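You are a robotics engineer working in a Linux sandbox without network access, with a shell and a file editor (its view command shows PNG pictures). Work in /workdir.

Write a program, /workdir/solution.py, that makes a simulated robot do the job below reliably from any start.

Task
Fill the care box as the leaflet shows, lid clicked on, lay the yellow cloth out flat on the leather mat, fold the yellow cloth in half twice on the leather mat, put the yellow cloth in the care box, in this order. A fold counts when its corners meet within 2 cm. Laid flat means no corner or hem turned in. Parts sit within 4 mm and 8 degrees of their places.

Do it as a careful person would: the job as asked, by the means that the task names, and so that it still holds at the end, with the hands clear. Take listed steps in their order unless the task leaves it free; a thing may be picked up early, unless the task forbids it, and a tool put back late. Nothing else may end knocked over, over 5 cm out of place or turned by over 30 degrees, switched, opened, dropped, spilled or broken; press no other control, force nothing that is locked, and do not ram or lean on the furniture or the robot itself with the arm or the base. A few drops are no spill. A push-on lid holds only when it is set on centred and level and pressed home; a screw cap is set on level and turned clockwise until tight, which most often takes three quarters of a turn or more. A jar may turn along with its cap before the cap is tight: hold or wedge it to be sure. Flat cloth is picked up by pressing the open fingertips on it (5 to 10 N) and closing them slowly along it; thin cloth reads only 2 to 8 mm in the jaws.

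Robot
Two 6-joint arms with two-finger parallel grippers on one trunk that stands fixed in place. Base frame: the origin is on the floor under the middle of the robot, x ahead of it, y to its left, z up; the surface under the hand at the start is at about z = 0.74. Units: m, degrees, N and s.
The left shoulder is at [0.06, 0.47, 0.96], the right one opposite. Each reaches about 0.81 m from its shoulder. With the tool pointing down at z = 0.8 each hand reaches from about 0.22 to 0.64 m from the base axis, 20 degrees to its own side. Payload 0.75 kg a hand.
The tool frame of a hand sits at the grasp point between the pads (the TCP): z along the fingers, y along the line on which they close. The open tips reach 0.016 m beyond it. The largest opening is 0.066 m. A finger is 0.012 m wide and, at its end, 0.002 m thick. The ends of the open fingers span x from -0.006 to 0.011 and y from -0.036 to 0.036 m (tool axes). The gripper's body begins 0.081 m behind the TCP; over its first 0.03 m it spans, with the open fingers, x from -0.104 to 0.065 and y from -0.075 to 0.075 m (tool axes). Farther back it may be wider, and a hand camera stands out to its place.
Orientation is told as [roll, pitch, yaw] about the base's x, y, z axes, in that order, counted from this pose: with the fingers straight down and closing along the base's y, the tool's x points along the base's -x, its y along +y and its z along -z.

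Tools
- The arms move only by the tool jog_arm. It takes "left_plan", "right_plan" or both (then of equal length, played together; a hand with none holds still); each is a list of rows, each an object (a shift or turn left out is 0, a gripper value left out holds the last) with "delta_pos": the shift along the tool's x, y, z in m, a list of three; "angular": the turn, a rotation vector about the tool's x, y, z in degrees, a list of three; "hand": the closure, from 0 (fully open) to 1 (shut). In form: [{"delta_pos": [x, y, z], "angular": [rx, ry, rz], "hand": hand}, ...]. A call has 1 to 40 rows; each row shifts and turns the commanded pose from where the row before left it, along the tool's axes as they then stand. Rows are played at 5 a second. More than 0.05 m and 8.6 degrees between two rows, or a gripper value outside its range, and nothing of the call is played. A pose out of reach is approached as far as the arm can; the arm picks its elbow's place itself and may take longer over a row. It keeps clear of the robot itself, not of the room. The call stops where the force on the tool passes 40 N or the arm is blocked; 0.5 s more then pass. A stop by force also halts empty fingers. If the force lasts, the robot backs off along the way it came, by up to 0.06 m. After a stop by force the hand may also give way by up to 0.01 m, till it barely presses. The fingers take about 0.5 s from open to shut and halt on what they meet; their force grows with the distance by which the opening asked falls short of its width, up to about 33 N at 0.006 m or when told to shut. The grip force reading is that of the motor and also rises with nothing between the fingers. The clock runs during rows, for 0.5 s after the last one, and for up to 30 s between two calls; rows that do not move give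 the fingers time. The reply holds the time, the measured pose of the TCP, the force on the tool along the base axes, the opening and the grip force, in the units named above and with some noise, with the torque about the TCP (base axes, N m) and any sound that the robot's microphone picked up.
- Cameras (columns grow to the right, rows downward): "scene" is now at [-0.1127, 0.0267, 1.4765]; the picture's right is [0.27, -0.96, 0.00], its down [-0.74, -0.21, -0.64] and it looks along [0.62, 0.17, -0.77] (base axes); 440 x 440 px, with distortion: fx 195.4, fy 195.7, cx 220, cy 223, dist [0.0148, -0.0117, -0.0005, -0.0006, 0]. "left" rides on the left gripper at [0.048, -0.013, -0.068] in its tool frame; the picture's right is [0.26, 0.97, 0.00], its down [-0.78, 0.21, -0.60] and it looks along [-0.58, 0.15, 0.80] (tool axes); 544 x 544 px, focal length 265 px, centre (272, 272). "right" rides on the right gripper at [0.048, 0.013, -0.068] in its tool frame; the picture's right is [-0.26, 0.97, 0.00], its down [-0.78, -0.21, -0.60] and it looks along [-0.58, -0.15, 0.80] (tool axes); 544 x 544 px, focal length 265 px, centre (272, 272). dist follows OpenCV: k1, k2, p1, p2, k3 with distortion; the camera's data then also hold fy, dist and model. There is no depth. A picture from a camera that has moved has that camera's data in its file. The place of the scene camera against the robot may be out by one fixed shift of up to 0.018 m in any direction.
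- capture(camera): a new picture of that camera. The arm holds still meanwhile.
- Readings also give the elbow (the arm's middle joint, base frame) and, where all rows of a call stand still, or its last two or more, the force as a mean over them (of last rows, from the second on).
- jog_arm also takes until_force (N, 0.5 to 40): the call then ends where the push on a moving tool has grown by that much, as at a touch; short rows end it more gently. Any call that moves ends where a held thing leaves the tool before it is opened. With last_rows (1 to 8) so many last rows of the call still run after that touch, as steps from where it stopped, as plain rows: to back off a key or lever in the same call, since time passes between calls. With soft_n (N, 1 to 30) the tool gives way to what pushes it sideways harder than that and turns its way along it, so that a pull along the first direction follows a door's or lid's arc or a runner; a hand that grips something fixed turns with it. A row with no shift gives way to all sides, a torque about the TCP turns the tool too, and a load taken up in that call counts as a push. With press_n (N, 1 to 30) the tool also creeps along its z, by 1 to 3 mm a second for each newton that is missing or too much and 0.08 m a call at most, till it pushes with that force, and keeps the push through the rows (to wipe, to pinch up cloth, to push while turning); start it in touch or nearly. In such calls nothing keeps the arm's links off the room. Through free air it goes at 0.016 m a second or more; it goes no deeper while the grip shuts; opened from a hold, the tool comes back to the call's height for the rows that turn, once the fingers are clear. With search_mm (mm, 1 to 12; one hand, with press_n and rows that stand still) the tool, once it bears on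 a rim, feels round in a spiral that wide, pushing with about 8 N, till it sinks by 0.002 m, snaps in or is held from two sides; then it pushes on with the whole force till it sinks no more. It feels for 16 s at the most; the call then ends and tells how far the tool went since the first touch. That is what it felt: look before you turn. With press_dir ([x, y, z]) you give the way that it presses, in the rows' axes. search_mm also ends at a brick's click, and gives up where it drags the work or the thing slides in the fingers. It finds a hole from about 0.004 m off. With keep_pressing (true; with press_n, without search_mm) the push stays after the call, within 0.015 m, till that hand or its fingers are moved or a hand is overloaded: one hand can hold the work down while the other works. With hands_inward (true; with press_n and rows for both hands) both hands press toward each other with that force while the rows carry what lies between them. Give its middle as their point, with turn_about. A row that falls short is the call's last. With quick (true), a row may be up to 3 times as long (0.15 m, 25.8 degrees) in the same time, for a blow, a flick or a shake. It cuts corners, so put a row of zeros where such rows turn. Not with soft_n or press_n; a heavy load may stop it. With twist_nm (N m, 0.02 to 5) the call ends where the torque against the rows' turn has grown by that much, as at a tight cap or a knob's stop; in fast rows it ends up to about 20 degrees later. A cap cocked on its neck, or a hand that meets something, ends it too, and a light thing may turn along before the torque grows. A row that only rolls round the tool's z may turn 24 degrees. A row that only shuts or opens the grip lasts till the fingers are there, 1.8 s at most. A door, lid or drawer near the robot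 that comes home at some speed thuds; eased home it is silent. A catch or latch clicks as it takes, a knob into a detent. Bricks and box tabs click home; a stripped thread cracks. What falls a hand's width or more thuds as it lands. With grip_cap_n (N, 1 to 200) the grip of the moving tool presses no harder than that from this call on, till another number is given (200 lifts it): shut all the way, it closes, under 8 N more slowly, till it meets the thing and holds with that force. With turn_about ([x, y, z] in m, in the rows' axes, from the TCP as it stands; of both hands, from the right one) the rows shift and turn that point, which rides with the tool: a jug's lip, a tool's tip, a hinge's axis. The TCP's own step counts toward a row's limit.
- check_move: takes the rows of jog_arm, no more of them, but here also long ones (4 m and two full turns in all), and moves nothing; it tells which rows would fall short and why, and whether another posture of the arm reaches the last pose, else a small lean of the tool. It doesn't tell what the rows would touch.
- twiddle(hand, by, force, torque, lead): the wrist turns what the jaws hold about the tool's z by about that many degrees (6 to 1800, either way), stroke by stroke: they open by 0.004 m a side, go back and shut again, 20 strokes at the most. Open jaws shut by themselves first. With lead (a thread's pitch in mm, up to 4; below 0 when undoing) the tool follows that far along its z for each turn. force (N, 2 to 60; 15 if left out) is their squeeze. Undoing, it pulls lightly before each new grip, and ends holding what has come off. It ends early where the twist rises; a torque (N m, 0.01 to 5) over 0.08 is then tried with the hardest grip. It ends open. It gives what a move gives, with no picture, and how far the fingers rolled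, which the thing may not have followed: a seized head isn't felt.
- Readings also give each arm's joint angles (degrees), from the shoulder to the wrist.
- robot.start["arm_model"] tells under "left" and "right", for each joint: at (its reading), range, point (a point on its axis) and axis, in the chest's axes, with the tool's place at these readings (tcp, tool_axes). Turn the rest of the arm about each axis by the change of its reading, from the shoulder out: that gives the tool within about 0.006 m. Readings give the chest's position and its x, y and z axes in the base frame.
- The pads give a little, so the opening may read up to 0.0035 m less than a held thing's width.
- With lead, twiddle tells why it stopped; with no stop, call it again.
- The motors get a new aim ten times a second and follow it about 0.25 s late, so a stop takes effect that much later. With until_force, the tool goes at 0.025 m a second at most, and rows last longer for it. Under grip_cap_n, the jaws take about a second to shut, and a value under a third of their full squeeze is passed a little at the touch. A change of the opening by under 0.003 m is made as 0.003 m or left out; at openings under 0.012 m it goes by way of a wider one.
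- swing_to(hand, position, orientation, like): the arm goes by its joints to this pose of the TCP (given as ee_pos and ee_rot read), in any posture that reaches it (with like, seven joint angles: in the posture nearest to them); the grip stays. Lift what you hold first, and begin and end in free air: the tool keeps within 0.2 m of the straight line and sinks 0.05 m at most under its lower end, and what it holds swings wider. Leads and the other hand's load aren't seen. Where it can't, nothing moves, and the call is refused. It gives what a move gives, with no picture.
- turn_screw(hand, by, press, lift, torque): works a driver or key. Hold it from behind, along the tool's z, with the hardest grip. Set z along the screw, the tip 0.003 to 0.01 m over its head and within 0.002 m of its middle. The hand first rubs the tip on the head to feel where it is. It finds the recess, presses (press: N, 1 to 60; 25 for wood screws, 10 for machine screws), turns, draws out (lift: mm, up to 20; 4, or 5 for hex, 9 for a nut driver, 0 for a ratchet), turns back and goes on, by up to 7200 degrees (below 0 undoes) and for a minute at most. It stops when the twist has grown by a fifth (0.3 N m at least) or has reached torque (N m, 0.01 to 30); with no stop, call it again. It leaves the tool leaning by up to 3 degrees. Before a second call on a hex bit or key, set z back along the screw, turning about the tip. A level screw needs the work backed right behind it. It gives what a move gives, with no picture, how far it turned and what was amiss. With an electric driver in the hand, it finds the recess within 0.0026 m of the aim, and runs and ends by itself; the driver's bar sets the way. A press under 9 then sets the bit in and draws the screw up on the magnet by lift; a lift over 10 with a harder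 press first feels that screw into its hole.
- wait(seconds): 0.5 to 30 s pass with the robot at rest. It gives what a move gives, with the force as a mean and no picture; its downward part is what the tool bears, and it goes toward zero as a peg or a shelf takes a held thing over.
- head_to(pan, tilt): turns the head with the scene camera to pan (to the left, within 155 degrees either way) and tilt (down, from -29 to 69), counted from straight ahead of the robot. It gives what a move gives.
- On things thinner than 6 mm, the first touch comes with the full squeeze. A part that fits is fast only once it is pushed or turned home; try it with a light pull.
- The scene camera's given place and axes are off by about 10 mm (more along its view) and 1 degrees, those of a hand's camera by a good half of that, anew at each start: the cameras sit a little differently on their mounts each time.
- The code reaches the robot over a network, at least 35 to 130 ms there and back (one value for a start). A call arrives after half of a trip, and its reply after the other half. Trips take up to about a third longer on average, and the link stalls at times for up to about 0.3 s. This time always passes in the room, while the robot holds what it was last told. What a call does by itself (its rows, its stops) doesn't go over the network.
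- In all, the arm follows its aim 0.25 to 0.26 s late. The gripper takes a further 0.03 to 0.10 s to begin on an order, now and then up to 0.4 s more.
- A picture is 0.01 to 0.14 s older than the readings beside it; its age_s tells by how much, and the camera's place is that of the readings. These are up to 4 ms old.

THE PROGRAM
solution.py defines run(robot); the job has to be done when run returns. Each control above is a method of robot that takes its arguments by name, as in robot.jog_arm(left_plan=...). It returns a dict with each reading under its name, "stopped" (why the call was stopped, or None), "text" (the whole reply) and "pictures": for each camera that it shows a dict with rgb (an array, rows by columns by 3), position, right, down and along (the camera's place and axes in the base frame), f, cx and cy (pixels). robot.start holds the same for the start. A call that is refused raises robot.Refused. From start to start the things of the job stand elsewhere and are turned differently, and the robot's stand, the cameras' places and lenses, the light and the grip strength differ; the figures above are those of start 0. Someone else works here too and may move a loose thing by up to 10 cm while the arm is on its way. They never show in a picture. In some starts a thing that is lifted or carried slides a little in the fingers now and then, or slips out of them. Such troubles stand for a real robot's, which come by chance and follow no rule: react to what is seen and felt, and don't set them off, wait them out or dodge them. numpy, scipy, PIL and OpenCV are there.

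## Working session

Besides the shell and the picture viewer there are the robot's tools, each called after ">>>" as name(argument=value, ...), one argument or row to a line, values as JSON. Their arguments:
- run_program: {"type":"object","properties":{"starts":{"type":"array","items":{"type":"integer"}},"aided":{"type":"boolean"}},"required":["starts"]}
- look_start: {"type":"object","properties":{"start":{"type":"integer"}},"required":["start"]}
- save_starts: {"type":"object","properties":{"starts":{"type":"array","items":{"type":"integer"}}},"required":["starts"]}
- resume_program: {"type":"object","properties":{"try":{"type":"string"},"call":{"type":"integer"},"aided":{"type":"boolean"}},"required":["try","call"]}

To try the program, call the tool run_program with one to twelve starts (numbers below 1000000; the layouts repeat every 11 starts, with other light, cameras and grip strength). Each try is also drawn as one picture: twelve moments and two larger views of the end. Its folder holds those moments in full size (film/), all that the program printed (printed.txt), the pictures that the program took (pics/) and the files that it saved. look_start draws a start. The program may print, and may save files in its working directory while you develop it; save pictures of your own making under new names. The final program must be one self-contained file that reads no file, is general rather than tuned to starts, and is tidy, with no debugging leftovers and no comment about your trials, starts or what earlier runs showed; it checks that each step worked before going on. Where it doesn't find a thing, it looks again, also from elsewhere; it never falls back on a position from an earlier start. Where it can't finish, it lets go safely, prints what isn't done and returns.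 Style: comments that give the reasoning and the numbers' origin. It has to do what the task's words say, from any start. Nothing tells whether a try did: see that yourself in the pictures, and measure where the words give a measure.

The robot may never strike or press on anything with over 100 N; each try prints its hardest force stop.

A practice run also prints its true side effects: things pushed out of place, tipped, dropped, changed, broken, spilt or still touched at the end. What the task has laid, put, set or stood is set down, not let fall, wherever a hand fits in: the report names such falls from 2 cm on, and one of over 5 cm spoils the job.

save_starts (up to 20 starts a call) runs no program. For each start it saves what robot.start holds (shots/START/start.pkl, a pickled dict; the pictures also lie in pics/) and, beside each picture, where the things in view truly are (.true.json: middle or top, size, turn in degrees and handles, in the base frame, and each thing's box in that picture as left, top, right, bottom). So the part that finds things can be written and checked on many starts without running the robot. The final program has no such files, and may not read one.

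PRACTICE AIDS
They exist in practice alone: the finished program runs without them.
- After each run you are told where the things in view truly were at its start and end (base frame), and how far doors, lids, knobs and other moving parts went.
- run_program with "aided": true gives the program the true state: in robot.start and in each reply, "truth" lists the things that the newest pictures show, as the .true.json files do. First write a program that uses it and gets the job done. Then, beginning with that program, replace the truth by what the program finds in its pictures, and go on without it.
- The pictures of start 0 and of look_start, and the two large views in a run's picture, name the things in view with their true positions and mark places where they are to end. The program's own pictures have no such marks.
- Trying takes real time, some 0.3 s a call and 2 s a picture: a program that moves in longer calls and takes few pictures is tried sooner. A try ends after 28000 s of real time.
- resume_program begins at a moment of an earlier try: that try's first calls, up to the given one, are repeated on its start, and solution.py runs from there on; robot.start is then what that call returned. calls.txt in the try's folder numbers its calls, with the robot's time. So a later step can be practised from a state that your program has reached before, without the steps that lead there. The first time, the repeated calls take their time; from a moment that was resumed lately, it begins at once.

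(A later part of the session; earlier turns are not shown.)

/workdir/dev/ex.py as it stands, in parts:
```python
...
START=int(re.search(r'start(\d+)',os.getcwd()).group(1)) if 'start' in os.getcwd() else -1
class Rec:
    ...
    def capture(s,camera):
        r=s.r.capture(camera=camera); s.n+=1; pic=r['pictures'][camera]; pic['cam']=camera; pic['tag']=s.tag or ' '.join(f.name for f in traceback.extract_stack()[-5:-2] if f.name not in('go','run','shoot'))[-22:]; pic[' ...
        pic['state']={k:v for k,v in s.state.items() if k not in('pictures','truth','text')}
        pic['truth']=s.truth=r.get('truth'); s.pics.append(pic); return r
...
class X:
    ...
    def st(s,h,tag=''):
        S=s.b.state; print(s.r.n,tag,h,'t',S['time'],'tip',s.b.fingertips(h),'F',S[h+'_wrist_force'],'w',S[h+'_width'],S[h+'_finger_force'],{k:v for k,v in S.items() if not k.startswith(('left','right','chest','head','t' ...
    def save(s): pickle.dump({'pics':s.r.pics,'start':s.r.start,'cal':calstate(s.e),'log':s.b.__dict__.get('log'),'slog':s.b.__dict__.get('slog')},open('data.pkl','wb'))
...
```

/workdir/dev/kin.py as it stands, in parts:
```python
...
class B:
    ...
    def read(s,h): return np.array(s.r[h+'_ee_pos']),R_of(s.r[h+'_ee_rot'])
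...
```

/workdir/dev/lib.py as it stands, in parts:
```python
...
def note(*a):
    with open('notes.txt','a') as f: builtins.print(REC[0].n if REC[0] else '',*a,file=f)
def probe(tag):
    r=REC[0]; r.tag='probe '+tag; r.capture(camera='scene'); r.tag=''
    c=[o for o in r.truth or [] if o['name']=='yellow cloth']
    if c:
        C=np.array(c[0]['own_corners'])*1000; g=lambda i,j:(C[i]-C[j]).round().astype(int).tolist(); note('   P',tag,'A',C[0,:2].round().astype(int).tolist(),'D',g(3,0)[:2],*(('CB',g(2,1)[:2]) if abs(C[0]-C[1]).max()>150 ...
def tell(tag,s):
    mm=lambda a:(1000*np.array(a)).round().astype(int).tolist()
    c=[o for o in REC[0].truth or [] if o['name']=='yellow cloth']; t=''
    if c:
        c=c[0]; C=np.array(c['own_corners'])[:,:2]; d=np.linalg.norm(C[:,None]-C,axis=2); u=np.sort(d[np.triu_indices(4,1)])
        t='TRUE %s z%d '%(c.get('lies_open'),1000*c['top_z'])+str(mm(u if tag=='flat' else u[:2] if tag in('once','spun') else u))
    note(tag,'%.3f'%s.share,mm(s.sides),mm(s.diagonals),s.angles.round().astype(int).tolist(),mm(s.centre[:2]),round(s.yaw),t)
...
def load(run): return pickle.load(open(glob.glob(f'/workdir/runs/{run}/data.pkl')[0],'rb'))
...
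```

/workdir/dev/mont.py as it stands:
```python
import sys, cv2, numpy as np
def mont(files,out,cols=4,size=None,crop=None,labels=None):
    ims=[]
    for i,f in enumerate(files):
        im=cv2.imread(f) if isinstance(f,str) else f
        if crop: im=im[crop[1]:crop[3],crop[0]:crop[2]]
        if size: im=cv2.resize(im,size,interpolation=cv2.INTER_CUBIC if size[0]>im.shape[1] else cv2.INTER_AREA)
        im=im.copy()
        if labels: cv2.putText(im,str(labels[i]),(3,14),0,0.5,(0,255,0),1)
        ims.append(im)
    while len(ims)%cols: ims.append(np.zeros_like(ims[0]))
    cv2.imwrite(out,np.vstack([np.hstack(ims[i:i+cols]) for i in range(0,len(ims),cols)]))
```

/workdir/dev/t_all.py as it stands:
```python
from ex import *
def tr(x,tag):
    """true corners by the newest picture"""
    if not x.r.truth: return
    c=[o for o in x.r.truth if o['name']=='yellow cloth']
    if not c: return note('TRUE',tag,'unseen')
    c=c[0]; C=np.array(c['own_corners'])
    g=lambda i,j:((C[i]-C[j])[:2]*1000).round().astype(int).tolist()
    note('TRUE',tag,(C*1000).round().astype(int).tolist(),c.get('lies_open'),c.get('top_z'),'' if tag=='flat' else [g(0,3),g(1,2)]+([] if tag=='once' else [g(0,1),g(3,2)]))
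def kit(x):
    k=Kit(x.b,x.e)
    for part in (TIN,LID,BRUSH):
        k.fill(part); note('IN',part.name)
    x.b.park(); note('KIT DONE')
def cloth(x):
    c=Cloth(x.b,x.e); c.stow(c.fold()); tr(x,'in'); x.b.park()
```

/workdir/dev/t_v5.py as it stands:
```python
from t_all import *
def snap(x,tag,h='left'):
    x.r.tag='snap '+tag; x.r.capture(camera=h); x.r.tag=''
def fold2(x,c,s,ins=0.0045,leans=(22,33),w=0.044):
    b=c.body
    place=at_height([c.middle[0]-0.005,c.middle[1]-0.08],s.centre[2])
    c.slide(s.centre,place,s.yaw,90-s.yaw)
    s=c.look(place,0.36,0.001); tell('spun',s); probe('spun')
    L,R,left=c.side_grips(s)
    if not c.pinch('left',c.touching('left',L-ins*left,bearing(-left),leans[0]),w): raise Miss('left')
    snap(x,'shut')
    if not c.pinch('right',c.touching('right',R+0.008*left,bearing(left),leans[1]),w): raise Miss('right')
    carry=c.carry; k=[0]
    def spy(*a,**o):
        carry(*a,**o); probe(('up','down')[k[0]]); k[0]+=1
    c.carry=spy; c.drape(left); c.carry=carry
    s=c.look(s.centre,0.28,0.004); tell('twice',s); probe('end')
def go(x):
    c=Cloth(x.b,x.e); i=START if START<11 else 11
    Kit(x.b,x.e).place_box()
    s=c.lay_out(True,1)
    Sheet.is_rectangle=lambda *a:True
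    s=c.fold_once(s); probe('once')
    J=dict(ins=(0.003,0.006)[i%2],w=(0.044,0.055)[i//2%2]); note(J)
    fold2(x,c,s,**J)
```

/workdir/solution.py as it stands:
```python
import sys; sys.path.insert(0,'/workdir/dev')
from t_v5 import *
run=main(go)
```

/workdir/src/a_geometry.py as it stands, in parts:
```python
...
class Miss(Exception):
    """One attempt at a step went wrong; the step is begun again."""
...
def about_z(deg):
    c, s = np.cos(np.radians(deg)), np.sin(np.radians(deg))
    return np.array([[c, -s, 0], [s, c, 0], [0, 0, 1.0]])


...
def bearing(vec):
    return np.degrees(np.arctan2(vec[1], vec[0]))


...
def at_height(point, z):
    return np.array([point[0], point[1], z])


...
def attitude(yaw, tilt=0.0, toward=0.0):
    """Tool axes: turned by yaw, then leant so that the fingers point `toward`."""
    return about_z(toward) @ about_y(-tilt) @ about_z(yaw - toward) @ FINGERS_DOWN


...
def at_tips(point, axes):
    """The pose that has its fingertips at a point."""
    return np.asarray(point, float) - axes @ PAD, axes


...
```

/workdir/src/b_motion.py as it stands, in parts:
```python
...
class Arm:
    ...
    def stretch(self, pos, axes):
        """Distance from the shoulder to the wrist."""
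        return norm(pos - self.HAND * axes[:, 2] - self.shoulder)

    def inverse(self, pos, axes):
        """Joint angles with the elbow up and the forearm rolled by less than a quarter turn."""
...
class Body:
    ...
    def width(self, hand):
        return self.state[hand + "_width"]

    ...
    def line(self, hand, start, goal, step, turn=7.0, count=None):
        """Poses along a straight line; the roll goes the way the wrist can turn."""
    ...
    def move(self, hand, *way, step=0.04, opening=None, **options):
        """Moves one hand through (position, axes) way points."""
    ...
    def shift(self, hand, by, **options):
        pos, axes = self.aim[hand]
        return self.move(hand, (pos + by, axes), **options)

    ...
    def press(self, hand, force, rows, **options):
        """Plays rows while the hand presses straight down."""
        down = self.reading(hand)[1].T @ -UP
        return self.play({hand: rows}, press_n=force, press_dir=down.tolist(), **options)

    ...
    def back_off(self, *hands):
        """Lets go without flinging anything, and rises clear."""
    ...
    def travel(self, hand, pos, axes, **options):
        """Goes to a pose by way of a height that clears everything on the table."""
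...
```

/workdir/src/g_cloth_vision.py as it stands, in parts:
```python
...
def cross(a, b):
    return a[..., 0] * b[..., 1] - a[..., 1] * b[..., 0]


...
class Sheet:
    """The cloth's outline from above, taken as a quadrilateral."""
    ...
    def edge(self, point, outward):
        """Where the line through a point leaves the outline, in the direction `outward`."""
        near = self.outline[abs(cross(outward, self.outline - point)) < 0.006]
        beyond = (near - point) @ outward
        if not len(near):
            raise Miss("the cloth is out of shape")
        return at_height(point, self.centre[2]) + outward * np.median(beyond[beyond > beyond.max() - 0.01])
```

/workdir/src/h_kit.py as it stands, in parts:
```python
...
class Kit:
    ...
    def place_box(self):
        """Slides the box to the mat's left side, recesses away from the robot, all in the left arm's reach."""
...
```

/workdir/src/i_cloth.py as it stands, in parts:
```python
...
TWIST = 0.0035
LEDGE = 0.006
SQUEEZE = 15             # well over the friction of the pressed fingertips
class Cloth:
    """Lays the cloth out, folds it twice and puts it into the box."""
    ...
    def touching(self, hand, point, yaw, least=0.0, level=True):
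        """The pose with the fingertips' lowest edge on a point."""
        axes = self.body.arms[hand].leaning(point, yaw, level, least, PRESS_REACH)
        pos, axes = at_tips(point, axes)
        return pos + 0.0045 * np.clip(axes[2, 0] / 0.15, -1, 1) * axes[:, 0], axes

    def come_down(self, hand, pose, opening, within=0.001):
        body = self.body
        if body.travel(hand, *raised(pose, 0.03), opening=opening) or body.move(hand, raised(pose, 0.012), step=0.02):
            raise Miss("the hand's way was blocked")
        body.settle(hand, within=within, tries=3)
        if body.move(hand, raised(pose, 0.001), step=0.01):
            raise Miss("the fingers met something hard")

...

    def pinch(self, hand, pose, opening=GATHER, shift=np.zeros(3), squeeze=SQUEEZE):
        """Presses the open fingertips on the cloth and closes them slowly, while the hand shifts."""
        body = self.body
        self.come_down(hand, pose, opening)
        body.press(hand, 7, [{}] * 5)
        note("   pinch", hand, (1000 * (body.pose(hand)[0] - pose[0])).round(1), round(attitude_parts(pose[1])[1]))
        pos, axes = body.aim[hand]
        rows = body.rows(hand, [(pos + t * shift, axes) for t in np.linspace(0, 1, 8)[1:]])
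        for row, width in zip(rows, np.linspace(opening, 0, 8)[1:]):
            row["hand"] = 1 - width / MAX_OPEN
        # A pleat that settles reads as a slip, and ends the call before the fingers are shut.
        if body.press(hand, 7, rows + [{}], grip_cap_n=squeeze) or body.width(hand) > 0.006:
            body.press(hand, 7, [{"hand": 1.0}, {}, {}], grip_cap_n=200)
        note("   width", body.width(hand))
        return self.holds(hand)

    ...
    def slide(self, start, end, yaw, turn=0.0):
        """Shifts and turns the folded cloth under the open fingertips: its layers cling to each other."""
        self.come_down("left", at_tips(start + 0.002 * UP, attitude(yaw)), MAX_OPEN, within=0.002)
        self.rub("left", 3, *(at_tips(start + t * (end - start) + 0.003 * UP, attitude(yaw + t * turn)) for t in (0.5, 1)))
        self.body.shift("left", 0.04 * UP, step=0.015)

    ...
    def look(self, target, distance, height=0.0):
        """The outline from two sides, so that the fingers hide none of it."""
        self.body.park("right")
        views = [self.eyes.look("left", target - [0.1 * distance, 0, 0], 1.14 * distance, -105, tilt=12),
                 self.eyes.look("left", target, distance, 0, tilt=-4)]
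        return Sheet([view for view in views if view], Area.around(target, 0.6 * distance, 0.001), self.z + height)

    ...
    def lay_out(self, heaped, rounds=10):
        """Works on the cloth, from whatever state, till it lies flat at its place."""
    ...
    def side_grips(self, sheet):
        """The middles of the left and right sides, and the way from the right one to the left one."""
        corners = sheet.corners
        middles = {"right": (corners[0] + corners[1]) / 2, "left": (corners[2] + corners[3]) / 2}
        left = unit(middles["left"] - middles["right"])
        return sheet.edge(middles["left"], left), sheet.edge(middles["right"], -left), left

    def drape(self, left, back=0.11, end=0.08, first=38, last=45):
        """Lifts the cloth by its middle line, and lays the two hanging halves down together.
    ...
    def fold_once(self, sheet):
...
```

View /workdir/dev/m.png

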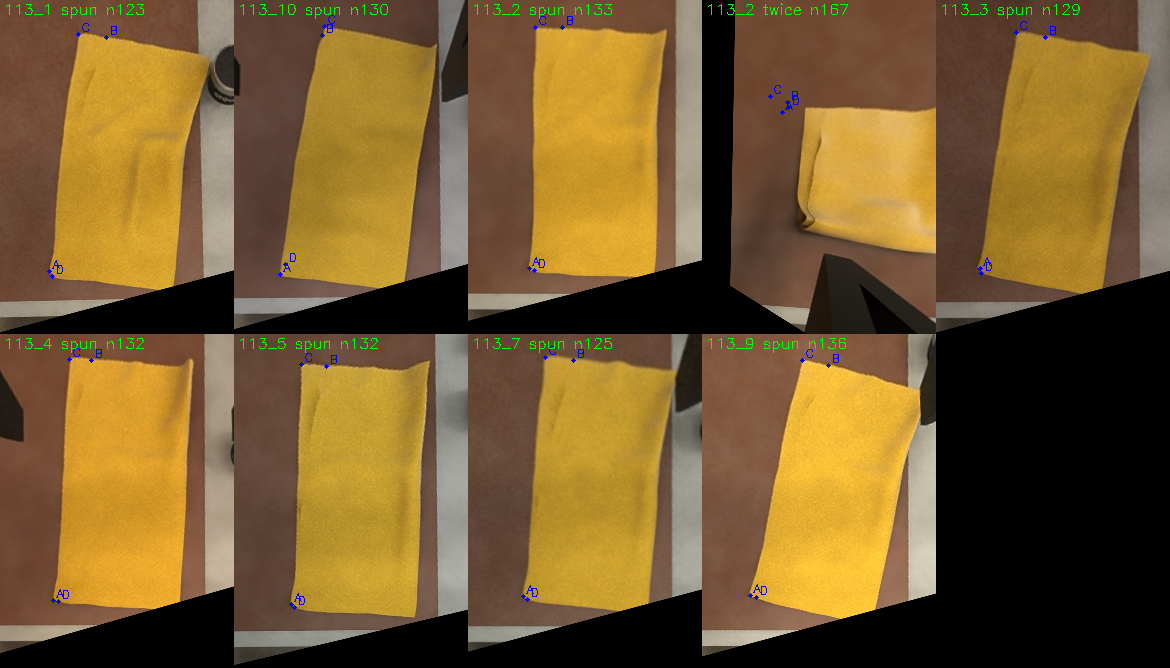

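```bash
cd /workdir; sed -i 's/^LEDGE = 0.006/LEDGE = 0.0/' src/i_cloth.py; grep -n "spun\|width" runs/113_start10/notes.txt | tail -4 | cut -c1-80
cat > dev/t_v6.py <<'E'
from t_all import *
from t_v5 import snap
def pinch2(c,hand,pose,opening,force,squeeze=200):
    body=c.body; c.come_down(hand,pose,opening); body.press(hand,force,[{}]*6)
    F=body.state[hand+'_wrist_force'][2]
    rows=[{'hand':1-w/MAX_OPEN} for w in np.linspace(opening,0,8)[1:]]
    if body.press(hand,force,rows+[{}],grip_cap_n=squeeze) or body.width(hand)>0.006: body.press(hand,7,[{'hand':1.0},{},{}],grip_cap_n=200)
    note('   width',body.width(hand),F)
def go(x):
    c=Cloth(x.b,x.e); b=x.b
    s=c.look(c.middle+[0,-0.08,0],0.36,0.001); L,R,left=c.side_grips(s); ahead=np.cross(left,UP)
    for d,force,w in ((0.085,20,0.044),(-0.085,28,0.066),(0,14,0.06)):
        p=s.edge(L+d*ahead,left)-0.011*left
        pinch2(c,'left',c.touching('left',p,bearing(-left),0),w,force)
        b.shift('left',0.04*UP,step=0.01); snap(x,str(force)); probe(str(force))
        b.shift('left',-0.035*UP,step=0.01); b.back_off('left')
        s=c.look(c.middle+[0,-0.08,0],0.36,0.001); L,R,left=c.side_grips(s)
    # which rows of the drape fall short, in free air
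    tips={'left':np.array([0.43,0.17,0.91]),'right':np.array([0.43,0.04,0.91])}
    for leans in ((22,33),(30,33),(30,40)):
        ax={'left':attitude(-90,leans[0],-90),'right':attitude(90,leans[1],90)}
        b.travel('left',*at_tips(tips['left']+[0,0.05,0],ax['left'])); b.travel('right',*at_tips(tips['right'],ax['right'])); b.move('left',at_tips(tips['left'],ax['left']))
        def both(nearer,height,lean):
            turn=rot(np.radians(lean)*np.array([0,-1,0.]))
            return {h:at_tips(tips[h]+[-nearer,0,height-0.165],turn@ax[h]) for h in HANDS}
        way=[both(-0.11,0.16,38),*(both(0.19*t-0.11,0.15-0.11*t,38+7*t) for t in np.linspace(0,1,6))]
        keep=copy.deepcopy((b.command,b.aim,b.lead,b.angles)); plans={h+'_plan':b.rows(h,[w[h] for w in way for _ in range(1)] if 0 else sum([b.line(h,p[h],q[h],0.03) if 0 else b.line(h,p[h],q[h],0.03,count=(7 if i==0 else 2)) for i,(p,q) in enumerate(zip([dict(b.aim)]+way,way))],[])) for h in HANDS}
        b.command,b.aim,b.lead,b.angles=keep
        note(leans,x.r.r.check_move(**plans)['text'][:500])
        b.shift('left',[0,0.1,0])
E
sed -i 's/t_v5/t_v6/' solution.py
```

```text
18:130 spun 0.501 [295, 141, 301, 138] [326, 332] [121, 96, 105, 96] [428, 108] 
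19:131    P spun A [287, 205] D [12, -6] CB [11, -2] 757
21:140    width 0.0098
23:149    width 0.0026
```

>>> resume_program(
  try="113_start10",
  call=130,
  aided=true,
)

```text
start 10: the program ran to its end; ended at 317 s after 81 calls; force stops 0; side effects: none; picture: runs/114_start10/film.png
truly, at the start (base frame, m): care box middle [0.491, 0.42, 0.753], turned -123.0 degrees; polish tin middle [0.479, -0.052, 0.759], turned 141.0 degrees; polish brush middle [0.599, -0.077, 0.757], turned -94.0 degrees; polish tin lid middle [0.688, -0.198, 0.745], turned -65.0 degrees; yellow cloth middle [0.389, -0.132, 0.758], its own corners [[0.358, -0.022, 0.741], [0.364, -0.124, 0.741], [0.49, -0.229, 0.741], [0.319, -0.151, 0.741]], 24% lying open; leather mat top [0.455, 0.195, 0.742], turned -90.0 degrees; care box top [0.46, 0.441, 0.746], turned -123.0 degrees; drip pan middle [0.315, -0.26, 0.745], turned -90.0 degrees; drip pan middle [0.41, -0.26, 0.745], turned -90.0 degrees; drip pan middle [0.5, -0.307, 0.745], turned -90.0 degrees; drip pan middle [0.315, -0.355, 0.745], turned -90.0 degrees; drip pan middle [0.41, -0.355, 0.745], turned -90.0 degrees; short candle arm middle [0.585, -0.32, 0.767], turned -90.0 degrees
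truly, at the end (base frame, m): care box middle [0.448, 0.503, 0.751], turned -90.0 degrees; polish tin middle [0.479, -0.052, 0.759], turned 141.0 degrees; polish brush middle [0.599, -0.077, 0.757], turned -94.0 degrees; polish tin lid middle [0.688, -0.198, 0.745], turned -65.0 degrees; yellow cloth middle [0.439, 0.13, 0.746], its own corners [[0.337, 0.235, 0.744], [0.56, 0.185, 0.743], [0.578, 0.18, 0.743], [0.34, 0.226, 0.743]], 47% lying open; leather mat top [0.455, 0.195, 0.742], turned -90.0 degrees; care box top [0.411, 0.503, 0.745], turned -90.0 degrees; drip pan middle [0.41, -0.26, 0.745], turned -90.0 degrees; drip pan middle [0.315, -0.26, 0.745], turned -90.0 degrees; care kit leaflet middle [0.8, 0.261, 0.873], turned -88.0 degrees; drip pan middle [0.5, -0.307, 0.745], turned -90.0 degrees; short candle arm middle [0.585, -0.32, 0.767], turned -90.0 degrees; drip pan middle [0.41, -0.355, 0.745], turned -90.0 degrees; drip pan middle [0.315, -0.355, 0.745], turned -90.0 degrees
```

```bash
cd /workdir; cut -c1-520 runs/114_start10/notes.txt; cat dev/pp.py | cut -c1-220; python3 - <<'E'
import sys; sys.path.insert(0,'/workdir/dev')
from lib import *
d=load('114_start10'); P=[p for p in d['pics'] if p['tag'].startswith('snap')]
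mont([np.uint8(p['rgb'])[...,::-1].copy() for p in P],'/workdir/dev/m.png',cols=3,size=(500,500),labels=[p['tag'] for p in P])
E
```

```text
14    width 0.0 19.9
17    P 20 A [327, 216] D [10, -8] CB [10, -2] 756
33    width 0.0028 29.5
36    P 28 A [355, 216] D [2, -8] CB [14, -7] 779
53    width 0.0033 16.0
56    P 14 A [338, 235] D [2, -8] CB [18, -3] 796
69 (22, 33) every row is in reach
73 (30, 33) left hand would fall short: row 13, 14, 15, 16, 17, 18, 19 (row 13: joint 6 at its end (1 is at the shoulder); short by 0.024 m and 1.0 degrees; another posture of the arm reaches the last pose)
77 (30, 40) left hand would fall short: row 13, 14, 15, 16, 17, 18, 19 (row 13: joint 6 at its end (1 is at the shoulder); short by 0.024 m and 1.0 degrees; another posture of the arm reaches the last pose)
"""raw pictures: pp.py RUN[,RUN] 'indices or tag' cols [x0 y0 x1 y1 scale]"""
import sys; sys.path.insert(0,'/workdir/dev')
from lib import *
a=sys.argv; ims=[];lab=[]
for r in a[1].split(','):
    r=glob.glob(f'/workdir/runs/{r}*')[0].split('/')[-1]; d=load(r)
    idx=eval(a[2]) if a[2][0]=='[' else [i for i,p in enumerate(d['pics']) if any(t in p['tag'] for t in a[2].split('|'))]
    for i in idx:
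        im=d['pics'][i]['rgb'][...,::-1]
        if len(a)>4:
            x0,y0,x1,y1=map(int,a[4:8]); im=cv2.resize(im[y0:y1,x0:x1],None,fx=float(a[8]),fy=float(a[8]),interpolation=cv2.INTER_CUBIC)
        ims.append(np.ascontiguousarray(im)); lab.append(f"{r[:3]}_{r.split('start')[1]} {i} n{d['pics'][i]['n']}")
mont(ims,'/workdir/dev/m.png',cols=int(a[3]),size=ims[0].shape[1::-1],labels=lab); print(len(ims))
```

View /workdir/dev/m.png

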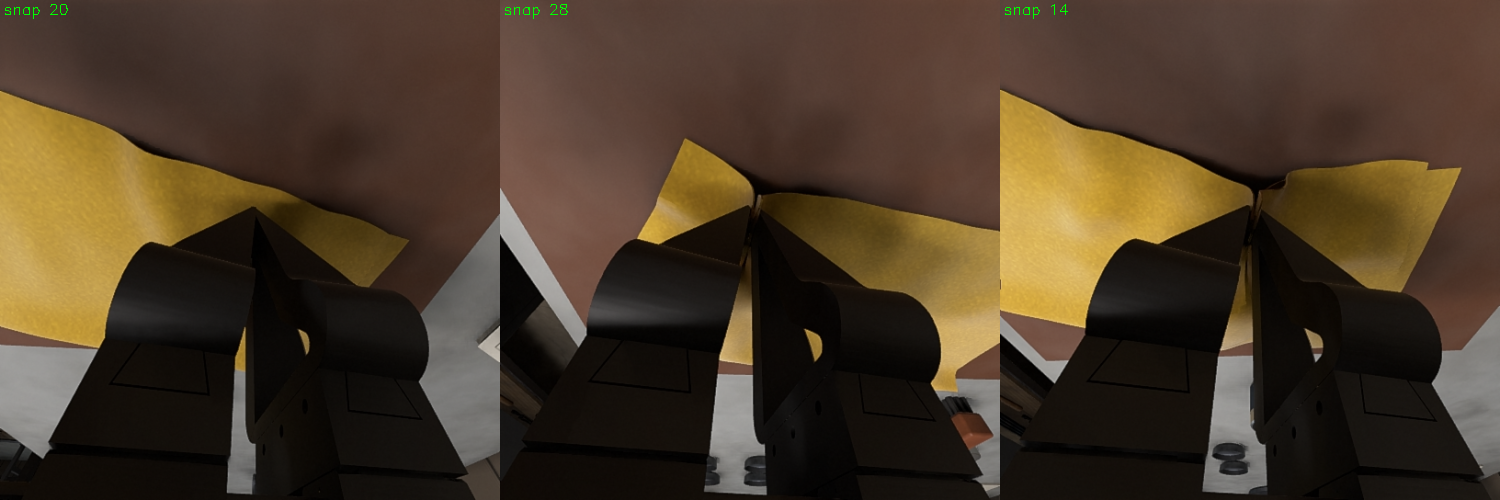

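```bash
cd /workdir; python3 - <<'E'
import sys; sys.path.insert(0,'/workdir/dev')
from lib import *
s=pickle.load(open('shots/0/start.pkl','rb')); print(s['arm_model']['left']['range'])
A={h:Arm(h,s) for h in HANDS}
def show(tips,leans,spin=0,back=0.11,end=0.08,first=38,last=45):
    print('--',tips,leans,spin,back,end,first,last)
    Z=about_z(spin)
    for h,sg,l in zip(HANDS,(1,-1),leans):
        ax=attitude(-90*sg,l,-90*sg); out=[]
        for nearer,height,lean in [(0,0,0),(0,0.165,8),(-back,0.16,first)]+[((back+end)*t-back,0.15-0.134*t,first+(last-first)*t) for t in (0.33,0.66,1)]:
            R=Z@rot(np.radians(lean)*np.array([0,-1,0.]))@ax; p=at_tips(np.array([*tips,0.743+height])+Z@[-nearer,sg*0.063,0],R); q=A[h].inverse(*p)
            out.append('%d,%d,%.2f'%(q[3],q[4],A[h].stretch(*p)))
        print(h[0],' | '.join(out))
show((0.425,0.105),(22,33))
show((0.425,0.105),(22,33),0,0.11,0.05,30,32)
show((0.425,0.105),(12,40))
show((0.44,0.105),(22,33),20)
show((0.44,0.105),(22,33),-20)
show((0.45,0.10),(20,35),0,0.1,0.05,35,38)
show((0.425,0.105),(22,33),0,-0.1,-0.05,-20,-30)
E
```

```text
[[-175.0, 175.0], [-104.0, 70.0], [0.0, 0.0], [2.0, 178.0], [-175.0, 175.0], [-105.0, 126.0], [-175.0, 175.0]]
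-- (0.425, 0.105) (22, 33) 0 0.11 0.08 38 45
l 33,35,0.43 | 18,47,0.43 | 1,15,0.43 | 66,-5,0.36 | 34,-20,0.31 | 35,-37,0.27
r 35,39,0.54 | 20,47,0.54 | -2,24,0.54 | -39,10,0.50 | 70,-13,0.46 | 55,-25,0.43
-- (0.425, 0.105) (22, 33) 0 0.11 0.05 30 32
l 33,35,0.43 | 18,47,0.43 | 10,26,0.45 | 9,12,0.40 | 68,-1,0.35 | 24,-15,0.31
r 35,39,0.54 | 20,47,0.54 | 7,35,0.56 | 2,19,0.52 | -18,8,0.48 | 77,-7,0.46
-- (0.425, 0.105) (12, 40) 0 0.11 0.08 38 45
l 15,40,0.45 | 5,54,0.45 | -27,25,0.45 | -67,17,0.38 | 76,-23,0.33 | 63,-35,0.30
r 51,34,0.53 | 32,40,0.52 | 21,18,0.53 | 73,1,0.48 | 23,-13,0.45 | 30,-27,0.42
-- (0.44, 0.105) (22, 33) 20 0.11 0.08 38 45
l 31,24,0.41 | 7,41,0.42 | -46,22,0.41 | -81,23,0.37 | 82,-31,0.34 | 80,-40,0.34
r 32,69,0.60 | 28,71,0.59 | 22,50,0.60 | 42,21,0.54 | -79,-11,0.48 | -19,-20,0.42
-- (0.44, 0.105) (22, 33) -20 0.11 0.08 38 45
l 28,51,0.49 | 23,60,0.48 | 35,29,0.48 | 73,15,0.41 | -45,-18,0.34 | -18,-35,0.28
r 23,25,0.52 | 2,40,0.53 | -40,30,0.52 | -63,29,0.50 | -76,34,0.49 | -80,40,0.50
-- (0.45, 0.1) (20, 35) 0 0.1 0.05 35 38
l 27,39,0.46 | 15,51,0.46 | 0,22,0.46 | -20,8,0.40 | 58,-7,0.36 | 35,-20,0.32
r 38,41,0.55 | 24,48,0.55 | 9,27,0.55 | 3,12,0.51 | -68,3,0.48 | 42,-12,0.45
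-- (0.425, 0.105) (22, 33) 0 -0.1 -0.05 -20 -30
l 33,35,0.43 | 18,47,0.43 | 31,68,0.42 | 32,70,0.46 | 32,75,0.51 | 32,85,0.56
r 35,39,0.54 | 20,47,0.54 | 39,62,0.53 | 41,67,0.56 | 42,78,0.60 | 43,86,0.65
```

```bash
cd /workdir; python3 - <<'E'
import sys; sys.path.insert(0,'/workdir/dev')
from lib import *
s=pickle.load(open('shots/0/start.pkl','rb'))
A={h:Arm(h,s) for h in HANDS}
def show(tips,leans,spin=0,back=0.11,end=0.08,first=38,last=45,half=0.063):
    Z=about_z(spin); txt=f'{tips} {leans} {spin} {first} {last}'
    for h,sg,l in zip(HANDS,(1,-1),leans):
        ax=attitude(-90*sg,l,-90*sg); Q=[]
        K=np.array([(0,0,0),(0,0.165,8),(-back,0.16,first),(-back,0.15,first),(end,0.016,last)])
        for t in np.linspace(0,4,200):
            nearer,height,lean=[np.interp(t,range(5),K[:,i]) for i in range(3)]
            R=Z@rot(np.radians(lean)*np.array([0,-1,0.]))@ax; p=at_tips(np.array([*tips,0.743+height])+Z@[-nearer,sg*half,0],R); q=A[h].inverse(*p)
            Q.append((q[3]+180*(q[4]<0),abs(q[4]),A[h].stretch(*p)))
        Q=np.array(Q); r=np.degrees(np.unwrap(np.radians(Q[:,0])))
        txt+='  %s roll %d>%d pitch>=%d str %.3f %.3f'%(h[0],r[0],r[-1],Q[:,1].min(),Q[0,2],Q[:,2].max())
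    print(txt)
show((0.43,0.185),(0,24),half=0.137)
for spin in (-30,-45,-60):
  for tips in ((0.43,0.13),(0.42,0.16)):
    for leans in ((22,33),(30,30)):
        show(tips,leans,spin)
show((0.43,0.13),(26,32),-45,0.1,0.06,30,35)
show((0.43,0.13),(26,32),-45,0.1,0.06,25,25)
E
```

```text
(0.43, 0.185) (0, 24) 0 38 45  l roll 0>-127 pitch>=18 str 0.400 0.406  r roll 19>-91 pitch>=22 str 0.570 0.571
(0.43, 0.13) (22, 33) -30 38 45  l roll 26>134 pitch>=25 str 0.492 0.492  r roll 2>-63 pitch>=23 str 0.529 0.565
(0.43, 0.13) (30, 30) -30 38 45  l roll 34>118 pitch>=35 str 0.495 0.496  r roll 2>-59 pitch>=29 str 0.538 0.575
(0.42, 0.16) (22, 33) -30 38 45  l roll 27>130 pitch>=27 str 0.470 0.470  r roll 0>-58 pitch>=28 str 0.549 0.592
(0.42, 0.16) (30, 30) -30 38 45  l roll 35>114 pitch>=37 str 0.474 0.476  r roll 0>-54 pitch>=34 str 0.559 0.603
(0.43, 0.13) (22, 33) -45 38 45  l roll 22>99 pitch>=37 str 0.528 0.528  r roll -20>-54 pitch>=27 str 0.535 0.634
(0.43, 0.13) (30, 30) -45 38 45  l roll 29>88 pitch>=47 str 0.537 0.538  r roll -16>-52 pitch>=32 str 0.544 0.644
(0.42, 0.16) (22, 33) -45 38 45  l roll 22>97 pitch>=39 str 0.505 0.505  r roll -19>-54 pitch>=33 str 0.558 0.662
(0.42, 0.16) (30, 30) -45 38 45  l roll 29>85 pitch>=49 str 0.516 0.518  r roll -15>-52 pitch>=38 str 0.566 0.672
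(0.43, 0.13) (22, 33) -60 38 45  l roll 19>74 pitch>=49 str 0.561 0.561  r roll -30>-52 pitch>=39 str 0.556 0.705
(0.43, 0.13) (30, 30) -60 38 45  l roll 24>67 pitch>=59 str 0.576 0.577  r roll -25>-51 pitch>=43 str 0.564 0.714
(0.42, 0.16) (22, 33) -60 38 45  l roll 18>72 pitch>=51 str 0.538 0.538  r roll -28>-52 pitch>=46 str 0.580 0.733
(0.42, 0.16) (30, 30) -60 38 45  l roll 24>65 pitch>=60 str 0.554 0.556  r roll -23>-51 pitch>=51 str 0.588 0.742
(0.43, 0.13) (26, 32) -45 30 35  l roll 26>74 pitch>=40 str 0.532 0.545  r roll -19>-45 pitch>=29 str 0.538 0.610
(0.43, 0.13) (26, 32) -45 25 25  l roll 26>56 pitch>=42 str 0.532 0.561  r roll -19>-40 pitch>=29 str 0.538 0.595
```

```bash
cd /workdir; python3 - <<'E'
s=open('src/i_cloth.py').read()
s=s.replace('''shift=np.zeros(3), squeeze=SQUEEZE):''','''shift=np.zeros(3), squeeze=SQUEEZE, force=7):''')
s=s.replace('body.press(hand, 7, [{}] * 5)','body.press(hand, force, [{}] * 5)').replace('if body.press(hand, 7, rows + [{}], grip_cap_n=squeeze)','if body.press(hand, force, rows + [{}], grip_cap_n=squeeze)')
open('src/i_cloth.py','w').write(s)
E
cat > dev/t_v5.py <<'E'
from t_all import *
def snap(x,tag,h='left'):
    x.r.tag='snap '+tag; x.r.capture(camera=h); x.r.tag=''
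def fold2(x,c,s,ins=0.008,leans=(24,33),w=0.06,force=14,first='left',wr=None,fr=None):
    b=c.body
    place=at_height([c.middle[0],c.middle[1]-0.055],s.centre[2])
    c.slide(s.centre,place,s.yaw,64-s.yaw)
    s=c.look(place,0.36,0.001); tell('spun',s); probe('spun')
    L,R,left=c.side_grips(s)
    for h in sorted(HANDS,key=lambda h:h!=first):
        if h=='left': ok=c.pinch(h,c.touching(h,L-ins*left,bearing(-left),leans[0]),w,squeeze=200,force=force)
        else: ok=c.pinch(h,c.touching(h,R+0.008*left,bearing(left),leans[1]),wr or w,squeeze=200,force=fr or force)
        if not ok: raise Miss(h)
    snap(x,'shut')
    carry=c.carry; k=[0]
    def spy(*a,**o):
        carry(*a,**o); probe(('up','down')[k[0]]); k[0]+=1
    c.carry=spy; c.drape(left); c.carry=carry
    s=c.look(s.centre,0.28,0.004); tell('twice',s); probe('end')
def go(x):
    c=Cloth(x.b,x.e); i=[1,2,3,4,5,7,9,10,8,15].index(START)
    Kit(x.b,x.e).place_box()
    s=c.lay_out(True,1)
    Sheet.is_rectangle=lambda *a:True
    s=c.fold_once(s)
    J=dict(first=HANDS[i%2],force=(14,22)[i//2%2],ins=(0.008,0.016)[i//4%2]); note(J)
    fold2(x,c,s,**J)
E
sed -i 's/t_v6/t_v5/' solution.py
```

```text
(no output)
```

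>>> run_program(
  starts=[1,2,3,4,5,7,9,10],
  aided=true,
)

```text
start 1: the program ran to its end; ended at 234 s after 137 calls; force stops 0; side effects: care cloth is still touched; picture: runs/115_start1/film.png
truly, at the start (base frame, m): care box middle [0.425, 0.459, 0.752], turned 81.0 degrees; polish tin middle [0.517, -0.023, 0.759], turned -69.0 degrees; polish brush middle [0.651, -0.134, 0.757], turned 77.0 degrees; polish tin lid middle [0.557, -0.11, 0.745], turned 173.0 degrees; yellow cloth middle [0.389, -0.132, 0.758], its own corners [[0.358, -0.022, 0.741], [0.364, -0.124, 0.741], [0.49, -0.229, 0.741], [0.319, -0.151, 0.741]], 24% lying open; leather mat top [0.455, 0.195, 0.742], turned -90.0 degrees; care box top [0.461, 0.453, 0.746], turned 81.0 degrees; drip pan middle [0.315, -0.26, 0.745], turned -90.0 degrees; drip pan middle [0.41, -0.26, 0.745], turned -90.0 degrees; drip pan middle [0.315, -0.355, 0.745], turned -90.0 degrees; drip pan middle [0.5, -0.307, 0.745], turned -90.0 degrees; drip pan middle [0.41, -0.355, 0.745], turned -90.0 degrees; short candle arm middle [0.585, -0.32, 0.767], turned -90.0 degrees
truly, at the end (base frame, m): care box middle [0.46, 0.501, 0.751], turned -92.0 degrees; polish tin middle [0.517, -0.023, 0.759], turned -69.0 degrees; polish brush middle [0.651, -0.134, 0.757], turned 77.0 degrees; yellow cloth middle [0.433, 0.137, 0.745], its own corners [[0.399, 0.282, 0.744], [0.57, 0.116, 0.743], [0.577, 0.107, 0.743], [0.396, 0.27, 0.743]], 47% lying open; leather mat top [0.455, 0.195, 0.742], turned -90.0 degrees; care box top [0.423, 0.502, 0.745], turned -92.0 degrees; drip pan middle [0.41, -0.26, 0.745], turned -90.0 degrees; drip pan middle [0.315, -0.26, 0.745], turned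 -90.0 degrees; care kit leaflet middle [0.821, 0.238, 0.873], turned -90.0 degrees; drip pan middle [0.41, -0.355, 0.745], turned -90.0 degrees; drip pan middle [0.315, -0.355, 0.745], turned -90.0 degrees; short candle arm middle [0.585, -0.32, 0.767], turned -90.0 degrees
Miss("the hand's way was blocked")

start 2: the program ran to its end; ended at 252 s after 144 calls; force stops 0; side effects: care cloth is still touched; picture: runs/115_start2/film.png
truly, at the start (base frame, m): care box middle [0.457, 0.382, 0.753], turned 84.0 degrees; polish tin middle [0.476, -0.088, 0.759], turned -104.0 degrees; polish brush middle [0.615, -0.075, 0.757], turned -3.0 degrees; polish tin lid middle [0.607, -0.167, 0.745], turned 68.0 degrees; yellow cloth middle [0.389, -0.132, 0.758], its own corners [[0.358, -0.022, 0.741], [0.364, -0.124, 0.741], [0.49, -0.229, 0.741], [0.319, -0.151, 0.741]], 24% lying open; leather mat top [0.455, 0.195, 0.742], turned -90.0 degrees; care box top [0.494, 0.378, 0.747], turned 84.0 degrees; drip pan middle [0.315, -0.26, 0.745], turned -90.0 degrees; drip pan middle [0.41, -0.26, 0.745], turned -90.0 degrees; drip pan middle [0.5, -0.307, 0.745], turned -90.0 degrees; drip pan middle [0.315, -0.355, 0.745], turned -90.0 degrees; drip pan middle [0.41, -0.355, 0.745], turned -90.0 degrees; short candle arm middle [0.585, -0.32, 0.767], turned -90.0 degrees
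truly, at the end (base frame, m): care box middle [0.44, 0.502, 0.751], turned -90.0 degrees; polish tin middle [0.476, -0.088, 0.759], turned -104.0 degrees; polish brush middle [0.615, -0.075, 0.757], turned -3.0 degrees; polish tin lid middle [0.607, -0.167, 0.745], turned 68.0 degrees; yellow cloth middle [0.478, 0.112, 0.791], its own corners [[0.536, 0.136, 0.743], [0.539, 0.159, 0.743], [0.524, 0.078, 0.743], [0.477, 0.099, 0.742]], 13% lying open; leather mat top [0.455, 0.195, 0.742], turned -90.0 degrees; care box top [0.403, 0.502, 0.745], turned -90.0 degrees; care kit leaflet middle [0.798, 0.187, 0.873], turned -89.0 degrees; drip pan middle [0.315, -0.26, 0.745], turned -90.0 degrees; drip pan middle [0.5, -0.307, 0.745], turned -90.0 degrees; short candle arm middle [0.585, -0.32, 0.767], turned -90.0 degrees
Miss('the cloth slipped')

start 3: the program ran to its end; ended at 192 s after 126 calls; force stops 0; side effects: none; picture: runs/115_start3/film.png
truly, at the start (base frame, m): care box middle [0.387, 0.442, 0.752], turned -178.0 degrees; polish tin middle [0.661, 0.179, 0.76], turned -9.0 degrees; polish brush middle [0.559, -0.066, 0.757], turned -2.0 degrees; polish tin lid middle [0.614, -0.151, 0.745], turned 100.0 degrees; yellow cloth middle [0.389, -0.132, 0.758], its own corners [[0.358, -0.022, 0.741], [0.364, -0.124, 0.741], [0.49, -0.228, 0.741], [0.319, -0.151, 0.741]], 24% lying open; leather mat top [0.455, 0.195, 0.742], turned -90.0 degrees; care box top [0.385, 0.479, 0.746], turned -178.0 degrees; drip pan middle [0.315, -0.26, 0.745], turned -90.0 degrees; drip pan middle [0.41, -0.26, 0.745], turned -90.0 degrees; drip pan middle [0.5, -0.307, 0.745], turned -90.0 degrees; drip pan middle [0.315, -0.355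, 0.745], turned -90.0 degrees; drip pan middle [0.41, -0.355, 0.745], turned -90.0 degrees; care kit leaflet middle [0.812, 0.159, 0.873], turned -87.0 degrees; short candle arm middle [0.585, -0.32, 0.767], turned -90.0 degrees
truly, at the end (base frame, m): care box middle [0.452, 0.501, 0.751], turned -90.0 degrees; polish tin middle [0.661, 0.179, 0.76], turned -9.0 degrees; polish brush middle [0.559, -0.066, 0.757], turned -2.0 degrees; polish tin lid middle [0.614, -0.151, 0.745], turned 100.0 degrees; yellow cloth middle [0.333, 0.188, 0.736], its own corners [[0.481, 0.328, 0.746], [0.461, 0.042, 0.743], [0.238, 0.048, 0.681], [0.237, 0.335, 0.692]], 81% lying open; leather mat top [0.455, 0.195, 0.742], turned -90.0 degrees; care box top [0.415, 0.501, 0.745], turned -90.0 degrees; care kit leaflet middle [0.812, 0.159, 0.873], turned -87.0 degrees; drip pan middle [0.315, -0.355, 0.745], turned -90.0 degrees; long candle arm middle [0.31, -0.595, 0.769], turned -90.0 degrees; drip pan middle [0.41, -0.355, 0.745], turned -90.0 degrees; drip pan middle [0.315, -0.26, 0.745], turned -90.0 degrees; drip pan middle [0.41, -0.26, 0.745], turned -90.0 degrees; drip pan middle [0.5, -0.307, 0.745], turned -90.0 degrees; candlestick foot middle [0.49, -0.595, 0.819], turned -90.0 degrees; short candle arm middle [0.585, -0.32, 0.767], turned -90.0 degrees
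Trouble('the cloth does not lie flat')

start 4: the program ran to its end; ended at 111 s after 80 calls; force stops 0; side effects: none; picture: runs/115_start4/film.png
truly, at the start (base frame, m): care box middle [0.489, 0.428, 0.752], turned -101.0 degrees; polish tin middle [0.465, -0.044, 0.759], turned -2.0 degrees; polish brush middle [0.68, -0.155, 0.757], turned -9.0 degrees; polish tin lid middle [0.568, -0.142, 0.745], turned 91.0 degrees; yellow cloth middle [0.389, -0.132, 0.758], its own corners [[0.358, -0.022, 0.741], [0.364, -0.124, 0.741], [0.49, -0.229, 0.741], [0.319, -0.151, 0.741]], 24% lying open; leather mat top [0.455, 0.195, 0.742], turned -90.0 degrees; care box top [0.453, 0.435, 0.746], turned -101.0 degrees; long candle arm middle [0.31, -0.595, 0.769], turned -90.0 degrees; candlestick foot middle [0.49, -0.595, 0.819], turned -90.0 degrees
truly, at the end (base frame, m): care box middle [0.443, 0.503, 0.751], turned -90.0 degrees; polish tin middle [0.465, -0.044, 0.759], turned -2.0 degrees; polish brush middle [0.68, -0.155, 0.757], turned -9.0 degrees; polish tin lid middle [0.568, -0.142, 0.745], turned 91.0 degrees; yellow cloth middle [0.392, -0.154, 0.754], its own corners [[0.356, -0.023, 0.745], [0.353, -0.138, 0.741], [0.486, -0.191, 0.741], [0.313, -0.201, 0.741]], 28% lying open; drip pan middle [0.5, -0.307, 0.745], turned -90.0 degrees; short candle arm middle [0.585, -0.32, 0.767], turned -90.0 degrees; drip pan middle [0.41, -0.355, 0.745], turned -90.0 degrees; drip pan middle [0.315, -0.26, 0.745], turned -90.0 degrees; drip pan middle [0.315, -0.355, 0.745], turned -90.0 degrees; candlestick foot middle [0.49, -0.595, 0.819], turned -90.0 degrees; long candle arm middle [0.31, -0.595, 0.769], turned -90.0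 degrees; candlestick leaflet middle [0.779, -0.595, 0.873], turned -90.0 degrees
Trouble('the cloth does not lie flat')

start 5: the program ran to its end; ended at 261 s after 151 calls; force stops 0; side effects: care cloth is still touched; picture: runs/115_start5/film.png
truly, at the start (base frame, m): care box middle [0.471, 0.415, 0.753], turned -11.0 degrees; polish tin middle [0.521, -0.056, 0.759], turned 172.0 degrees; polish brush middle [0.608, -0.087, 0.757], turned 102.0 degrees; polish tin lid middle [0.522, -0.142, 0.745], turned 95.0 degrees; yellow cloth middle [0.389, -0.132, 0.758], its own corners [[0.358, -0.022, 0.741], [0.364, -0.124, 0.741], [0.49, -0.228, 0.741], [0.319, -0.151, 0.741]], 24% lying open; leather mat top [0.455, 0.195, 0.742], turned -90.0 degrees; care box top [0.464, 0.378, 0.747], turned -11.0 degrees; drip pan middle [0.315, -0.26, 0.745], turned -90.0 degrees; drip pan middle [0.41, -0.26, 0.745], turned -90.0 degrees; drip pan middle [0.315, -0.355, 0.745], turned -90.0 degrees; drip pan middle [0.5, -0.307, 0.745], turned -90.0 degrees; drip pan middle [0.41, -0.355, 0.745], turned -90.0 degrees; short candle arm middle [0.585, -0.32, 0.767], turned -90.0 degrees
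truly, at the end (base frame, m): care box middle [0.448, 0.503, 0.751], turned -90.0 degrees; polish tin middle [0.521, -0.056, 0.759], turned 172.0 degrees; polish brush middle [0.608, -0.087, 0.757], turned 102.0 degrees; polish tin lid middle [0.522, -0.142, 0.745], turned 95.0 degrees; yellow cloth middle [0.463, 0.102, 0.783], its own corners [[0.522, 0.151, 0.743], [0.52, 0.16, 0.743], [0.532, 0.083, 0.743], [0.491, 0.092, 0.743]], 17% lying open; leather mat top [0.455, 0.195, 0.742], turned -90.0 degrees; care box top [0.411, 0.503, 0.745], turned -90.0 degrees; care kit leaflet middle [0.821, 0.158, 0.873], turned -92.0 degrees; drip pan middle [0.315, -0.26, 0.745], turned -90.0 degrees; drip pan middle [0.5, -0.307, 0.745], turned -90.0 degrees; short candle arm middle [0.585, -0.32, 0.767], turned -90.0 degrees
Miss('the cloth slipped')

start 7: the program ran to its end; ended at 267 s after 155 calls; force stops 0; side effects: care cloth is still touched; picture: runs/115_start7/film.png
truly, at the start (base frame, m): care box middle [0.454, 0.416, 0.753], turned 59.0 degrees; polish tin middle [0.493, -0.046, 0.759], turned -85.0 degrees; polish brush middle [0.628, -0.075, 0.757], turned -74.0 degrees; polish tin lid middle [0.661, 0.113, 0.747], turned 31.0 degrees; yellow cloth middle [0.389, -0.132, 0.758], its own corners [[0.358, -0.022, 0.741], [0.364, -0.124, 0.741], [0.49, -0.229, 0.741], [0.319, -0.151, 0.741]], 24% lying open; leather mat top [0.455, 0.195, 0.742], turned -90.0 degrees; care box top [0.486, 0.397, 0.747], turned 59.0 degrees; drip pan middle [0.315, -0.26, 0.745], turned -90.0 degrees; drip pan middle [0.41, -0.26, 0.745], turned -90.0 degrees; drip pan middle [0.315, -0.355, 0.745], turned -90.0 degrees; drip pan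 middle [0.41, -0.355, 0.745], turned -90.0 degrees; drip pan middle [0.5, -0.307, 0.745], turned -90.0 degrees
truly, at the end (base frame, m): care box middle [0.442, 0.503, 0.751], turned -90.0 degrees; polish tin middle [0.493, -0.046, 0.759], turned -85.0 degrees; polish brush middle [0.628, -0.075, 0.757], turned -74.0 degrees; polish tin lid middle [0.661, 0.113, 0.747], turned 31.0 degrees; yellow cloth middle [0.475, 0.122, 0.782], its own corners [[0.546, 0.168, 0.743], [0.541, 0.153, 0.744], [0.553, 0.139, 0.744], [0.554, 0.148, 0.743]], 16% lying open; leather mat top [0.455, 0.195, 0.742], turned -90.0 degrees; care box top [0.405, 0.503, 0.745], turned -90.0 degrees; care kit leaflet middle [0.809, 0.185, 0.873], turned -90.0 degrees; drip pan middle [0.315, -0.26, 0.745], turned -90.0 degrees; drip pan middle [0.5, -0.307, 0.745], turned -90.0 degrees; short candle arm middle [0.585, -0.32, 0.767], turned -90.0 degrees
Miss('the cloth slipped')

start 9: the program ran to its end; ended at 266 s after 151 calls; force stops 0; side effects: care cloth is still touched; picture: runs/115_start9/film.png
truly, at the start (base frame, m): care box middle [0.414, 0.419, 0.753], turned 177.0 degrees; polish tin middle [0.59, -0.036, 0.759], turned -91.0 degrees; polish brush middle [0.645, -0.203, 0.757], turned -90.0 degrees; polish tin lid middle [0.522, -0.143, 0.745], turned 49.0 degrees; yellow cloth middle [0.389, -0.132, 0.758], its own corners [[0.358, -0.022, 0.741], [0.364, -0.124, 0.741], [0.49, -0.229, 0.741], [0.319, -0.151, 0.741]], 24% lying open; leather mat top [0.455, 0.195, 0.742], turned -90.0 degrees; care box top [0.416, 0.456, 0.746], turned 177.0 degrees; long candle arm middle [0.31, -0.595, 0.769], turned -90.0 degrees; candlestick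 foot middle [0.49, -0.595, 0.819], turned -90.0 degrees; care kit leaflet middle [0.771, 0.144, 0.873], turned -89.0 degrees; drip pan middle [0.41, -0.355, 0.745], turned -90.0 degrees; drip pan middle [0.315, -0.355, 0.745], turned -90.0 degrees
truly, at the end (base frame, m): care box middle [0.444, 0.503, 0.751], turned -90.0 degrees; polish tin middle [0.59, -0.036, 0.759], turned -91.0 degrees; polish brush middle [0.645, -0.203, 0.757], turned -90.0 degrees; polish tin lid middle [0.522, -0.143, 0.745], turned 49.0 degrees; yellow cloth middle [0.468, 0.11, 0.789], its own corners [[0.5, 0.145, 0.743], [0.55, 0.133, 0.744], [0.555, 0.119, 0.743], [0.484, 0.121, 0.743]], 15% lying open; leather mat top [0.455, 0.195, 0.742], turned -90.0 degrees; care box top [0.407, 0.503, 0.745], turned -90.0 degrees; care kit leaflet middle [0.771, 0.144, 0.873], turned -89.0 degrees; drip pan middle [0.315, -0.26, 0.745], turned -90.0 degrees; drip pan middle [0.5, -0.307, 0.745], turned -90.0 degrees
Miss('the cloth slipped')

start 10: the program ran to its end; ended at 248 s after 151 calls; force stops 0; side effects: care cloth is still touched; picture: runs/115_start10/film.png
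truly, at the start (base frame, m): care box middle [0.491, 0.42, 0.753], turned -123.0 degrees; polish tin middle [0.479, -0.052, 0.759], turned 141.0 degrees; polish brush middle [0.599, -0.077, 0.757], turned -94.0 degrees; polish tin lid middle [0.688, -0.198, 0.745], turned -65.0 degrees; yellow cloth middle [0.389, -0.132, 0.758], its own corners [[0.358, -0.022, 0.741], [0.364, -0.124, 0.741], [0.49, -0.229, 0.741], [0.319, -0.151, 0.741]], 24% lying open; leather mat top [0.455, 0.195, 0.742], turned -90.0 degrees; care box top [0.46, 0.441, 0.746], turned -123.0 degrees; drip pan middle [0.315, -0.26, 0.745], turned -90.0 degrees; drip pan middle [0.41, -0.26, 0.745], turned -90.0 degrees; drip pan middle [0.5, -0.307, 0.745], turned -90.0 degrees; drip pan middle [0.315, -0.355, 0.745], turned -90.0 degrees; drip pan middle [0.41, -0.355, 0.745], turned -90.0 degrees; short candle arm middle [0.585, -0.32, 0.767], turned -90.0 degrees
truly, at the end (base frame, m): care box middle [0.449, 0.503, 0.751], turned -91.0 degrees; polish tin middle [0.479, -0.052, 0.759], turned 141.0 degrees; polish brush middle [0.599, -0.077, 0.757], turned -94.0 degrees; polish tin lid middle [0.688, -0.198, 0.745], turned -65.0 degrees; yellow cloth middle [0.48, 0.12, 0.786], its own corners [[0.549, 0.162, 0.743], [0.543, 0.158, 0.746], [0.562, 0.135, 0.743], [0.555, 0.142, 0.743]], 17% lying open; leather mat top [0.455, 0.195, 0.742], turned -90.0 degrees; care box top [0.412, 0.504, 0.745], turned -91.0 degrees; care kit leaflet middle [0.8, 0.261, 0.873], turned -88.0 degrees; drip pan middle [0.315, -0.26, 0.745], turned -90.0 degrees; drip pan middle [0.5, -0.307, 0.745], turned -90.0 degrees
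Miss('the cloth slipped')
```

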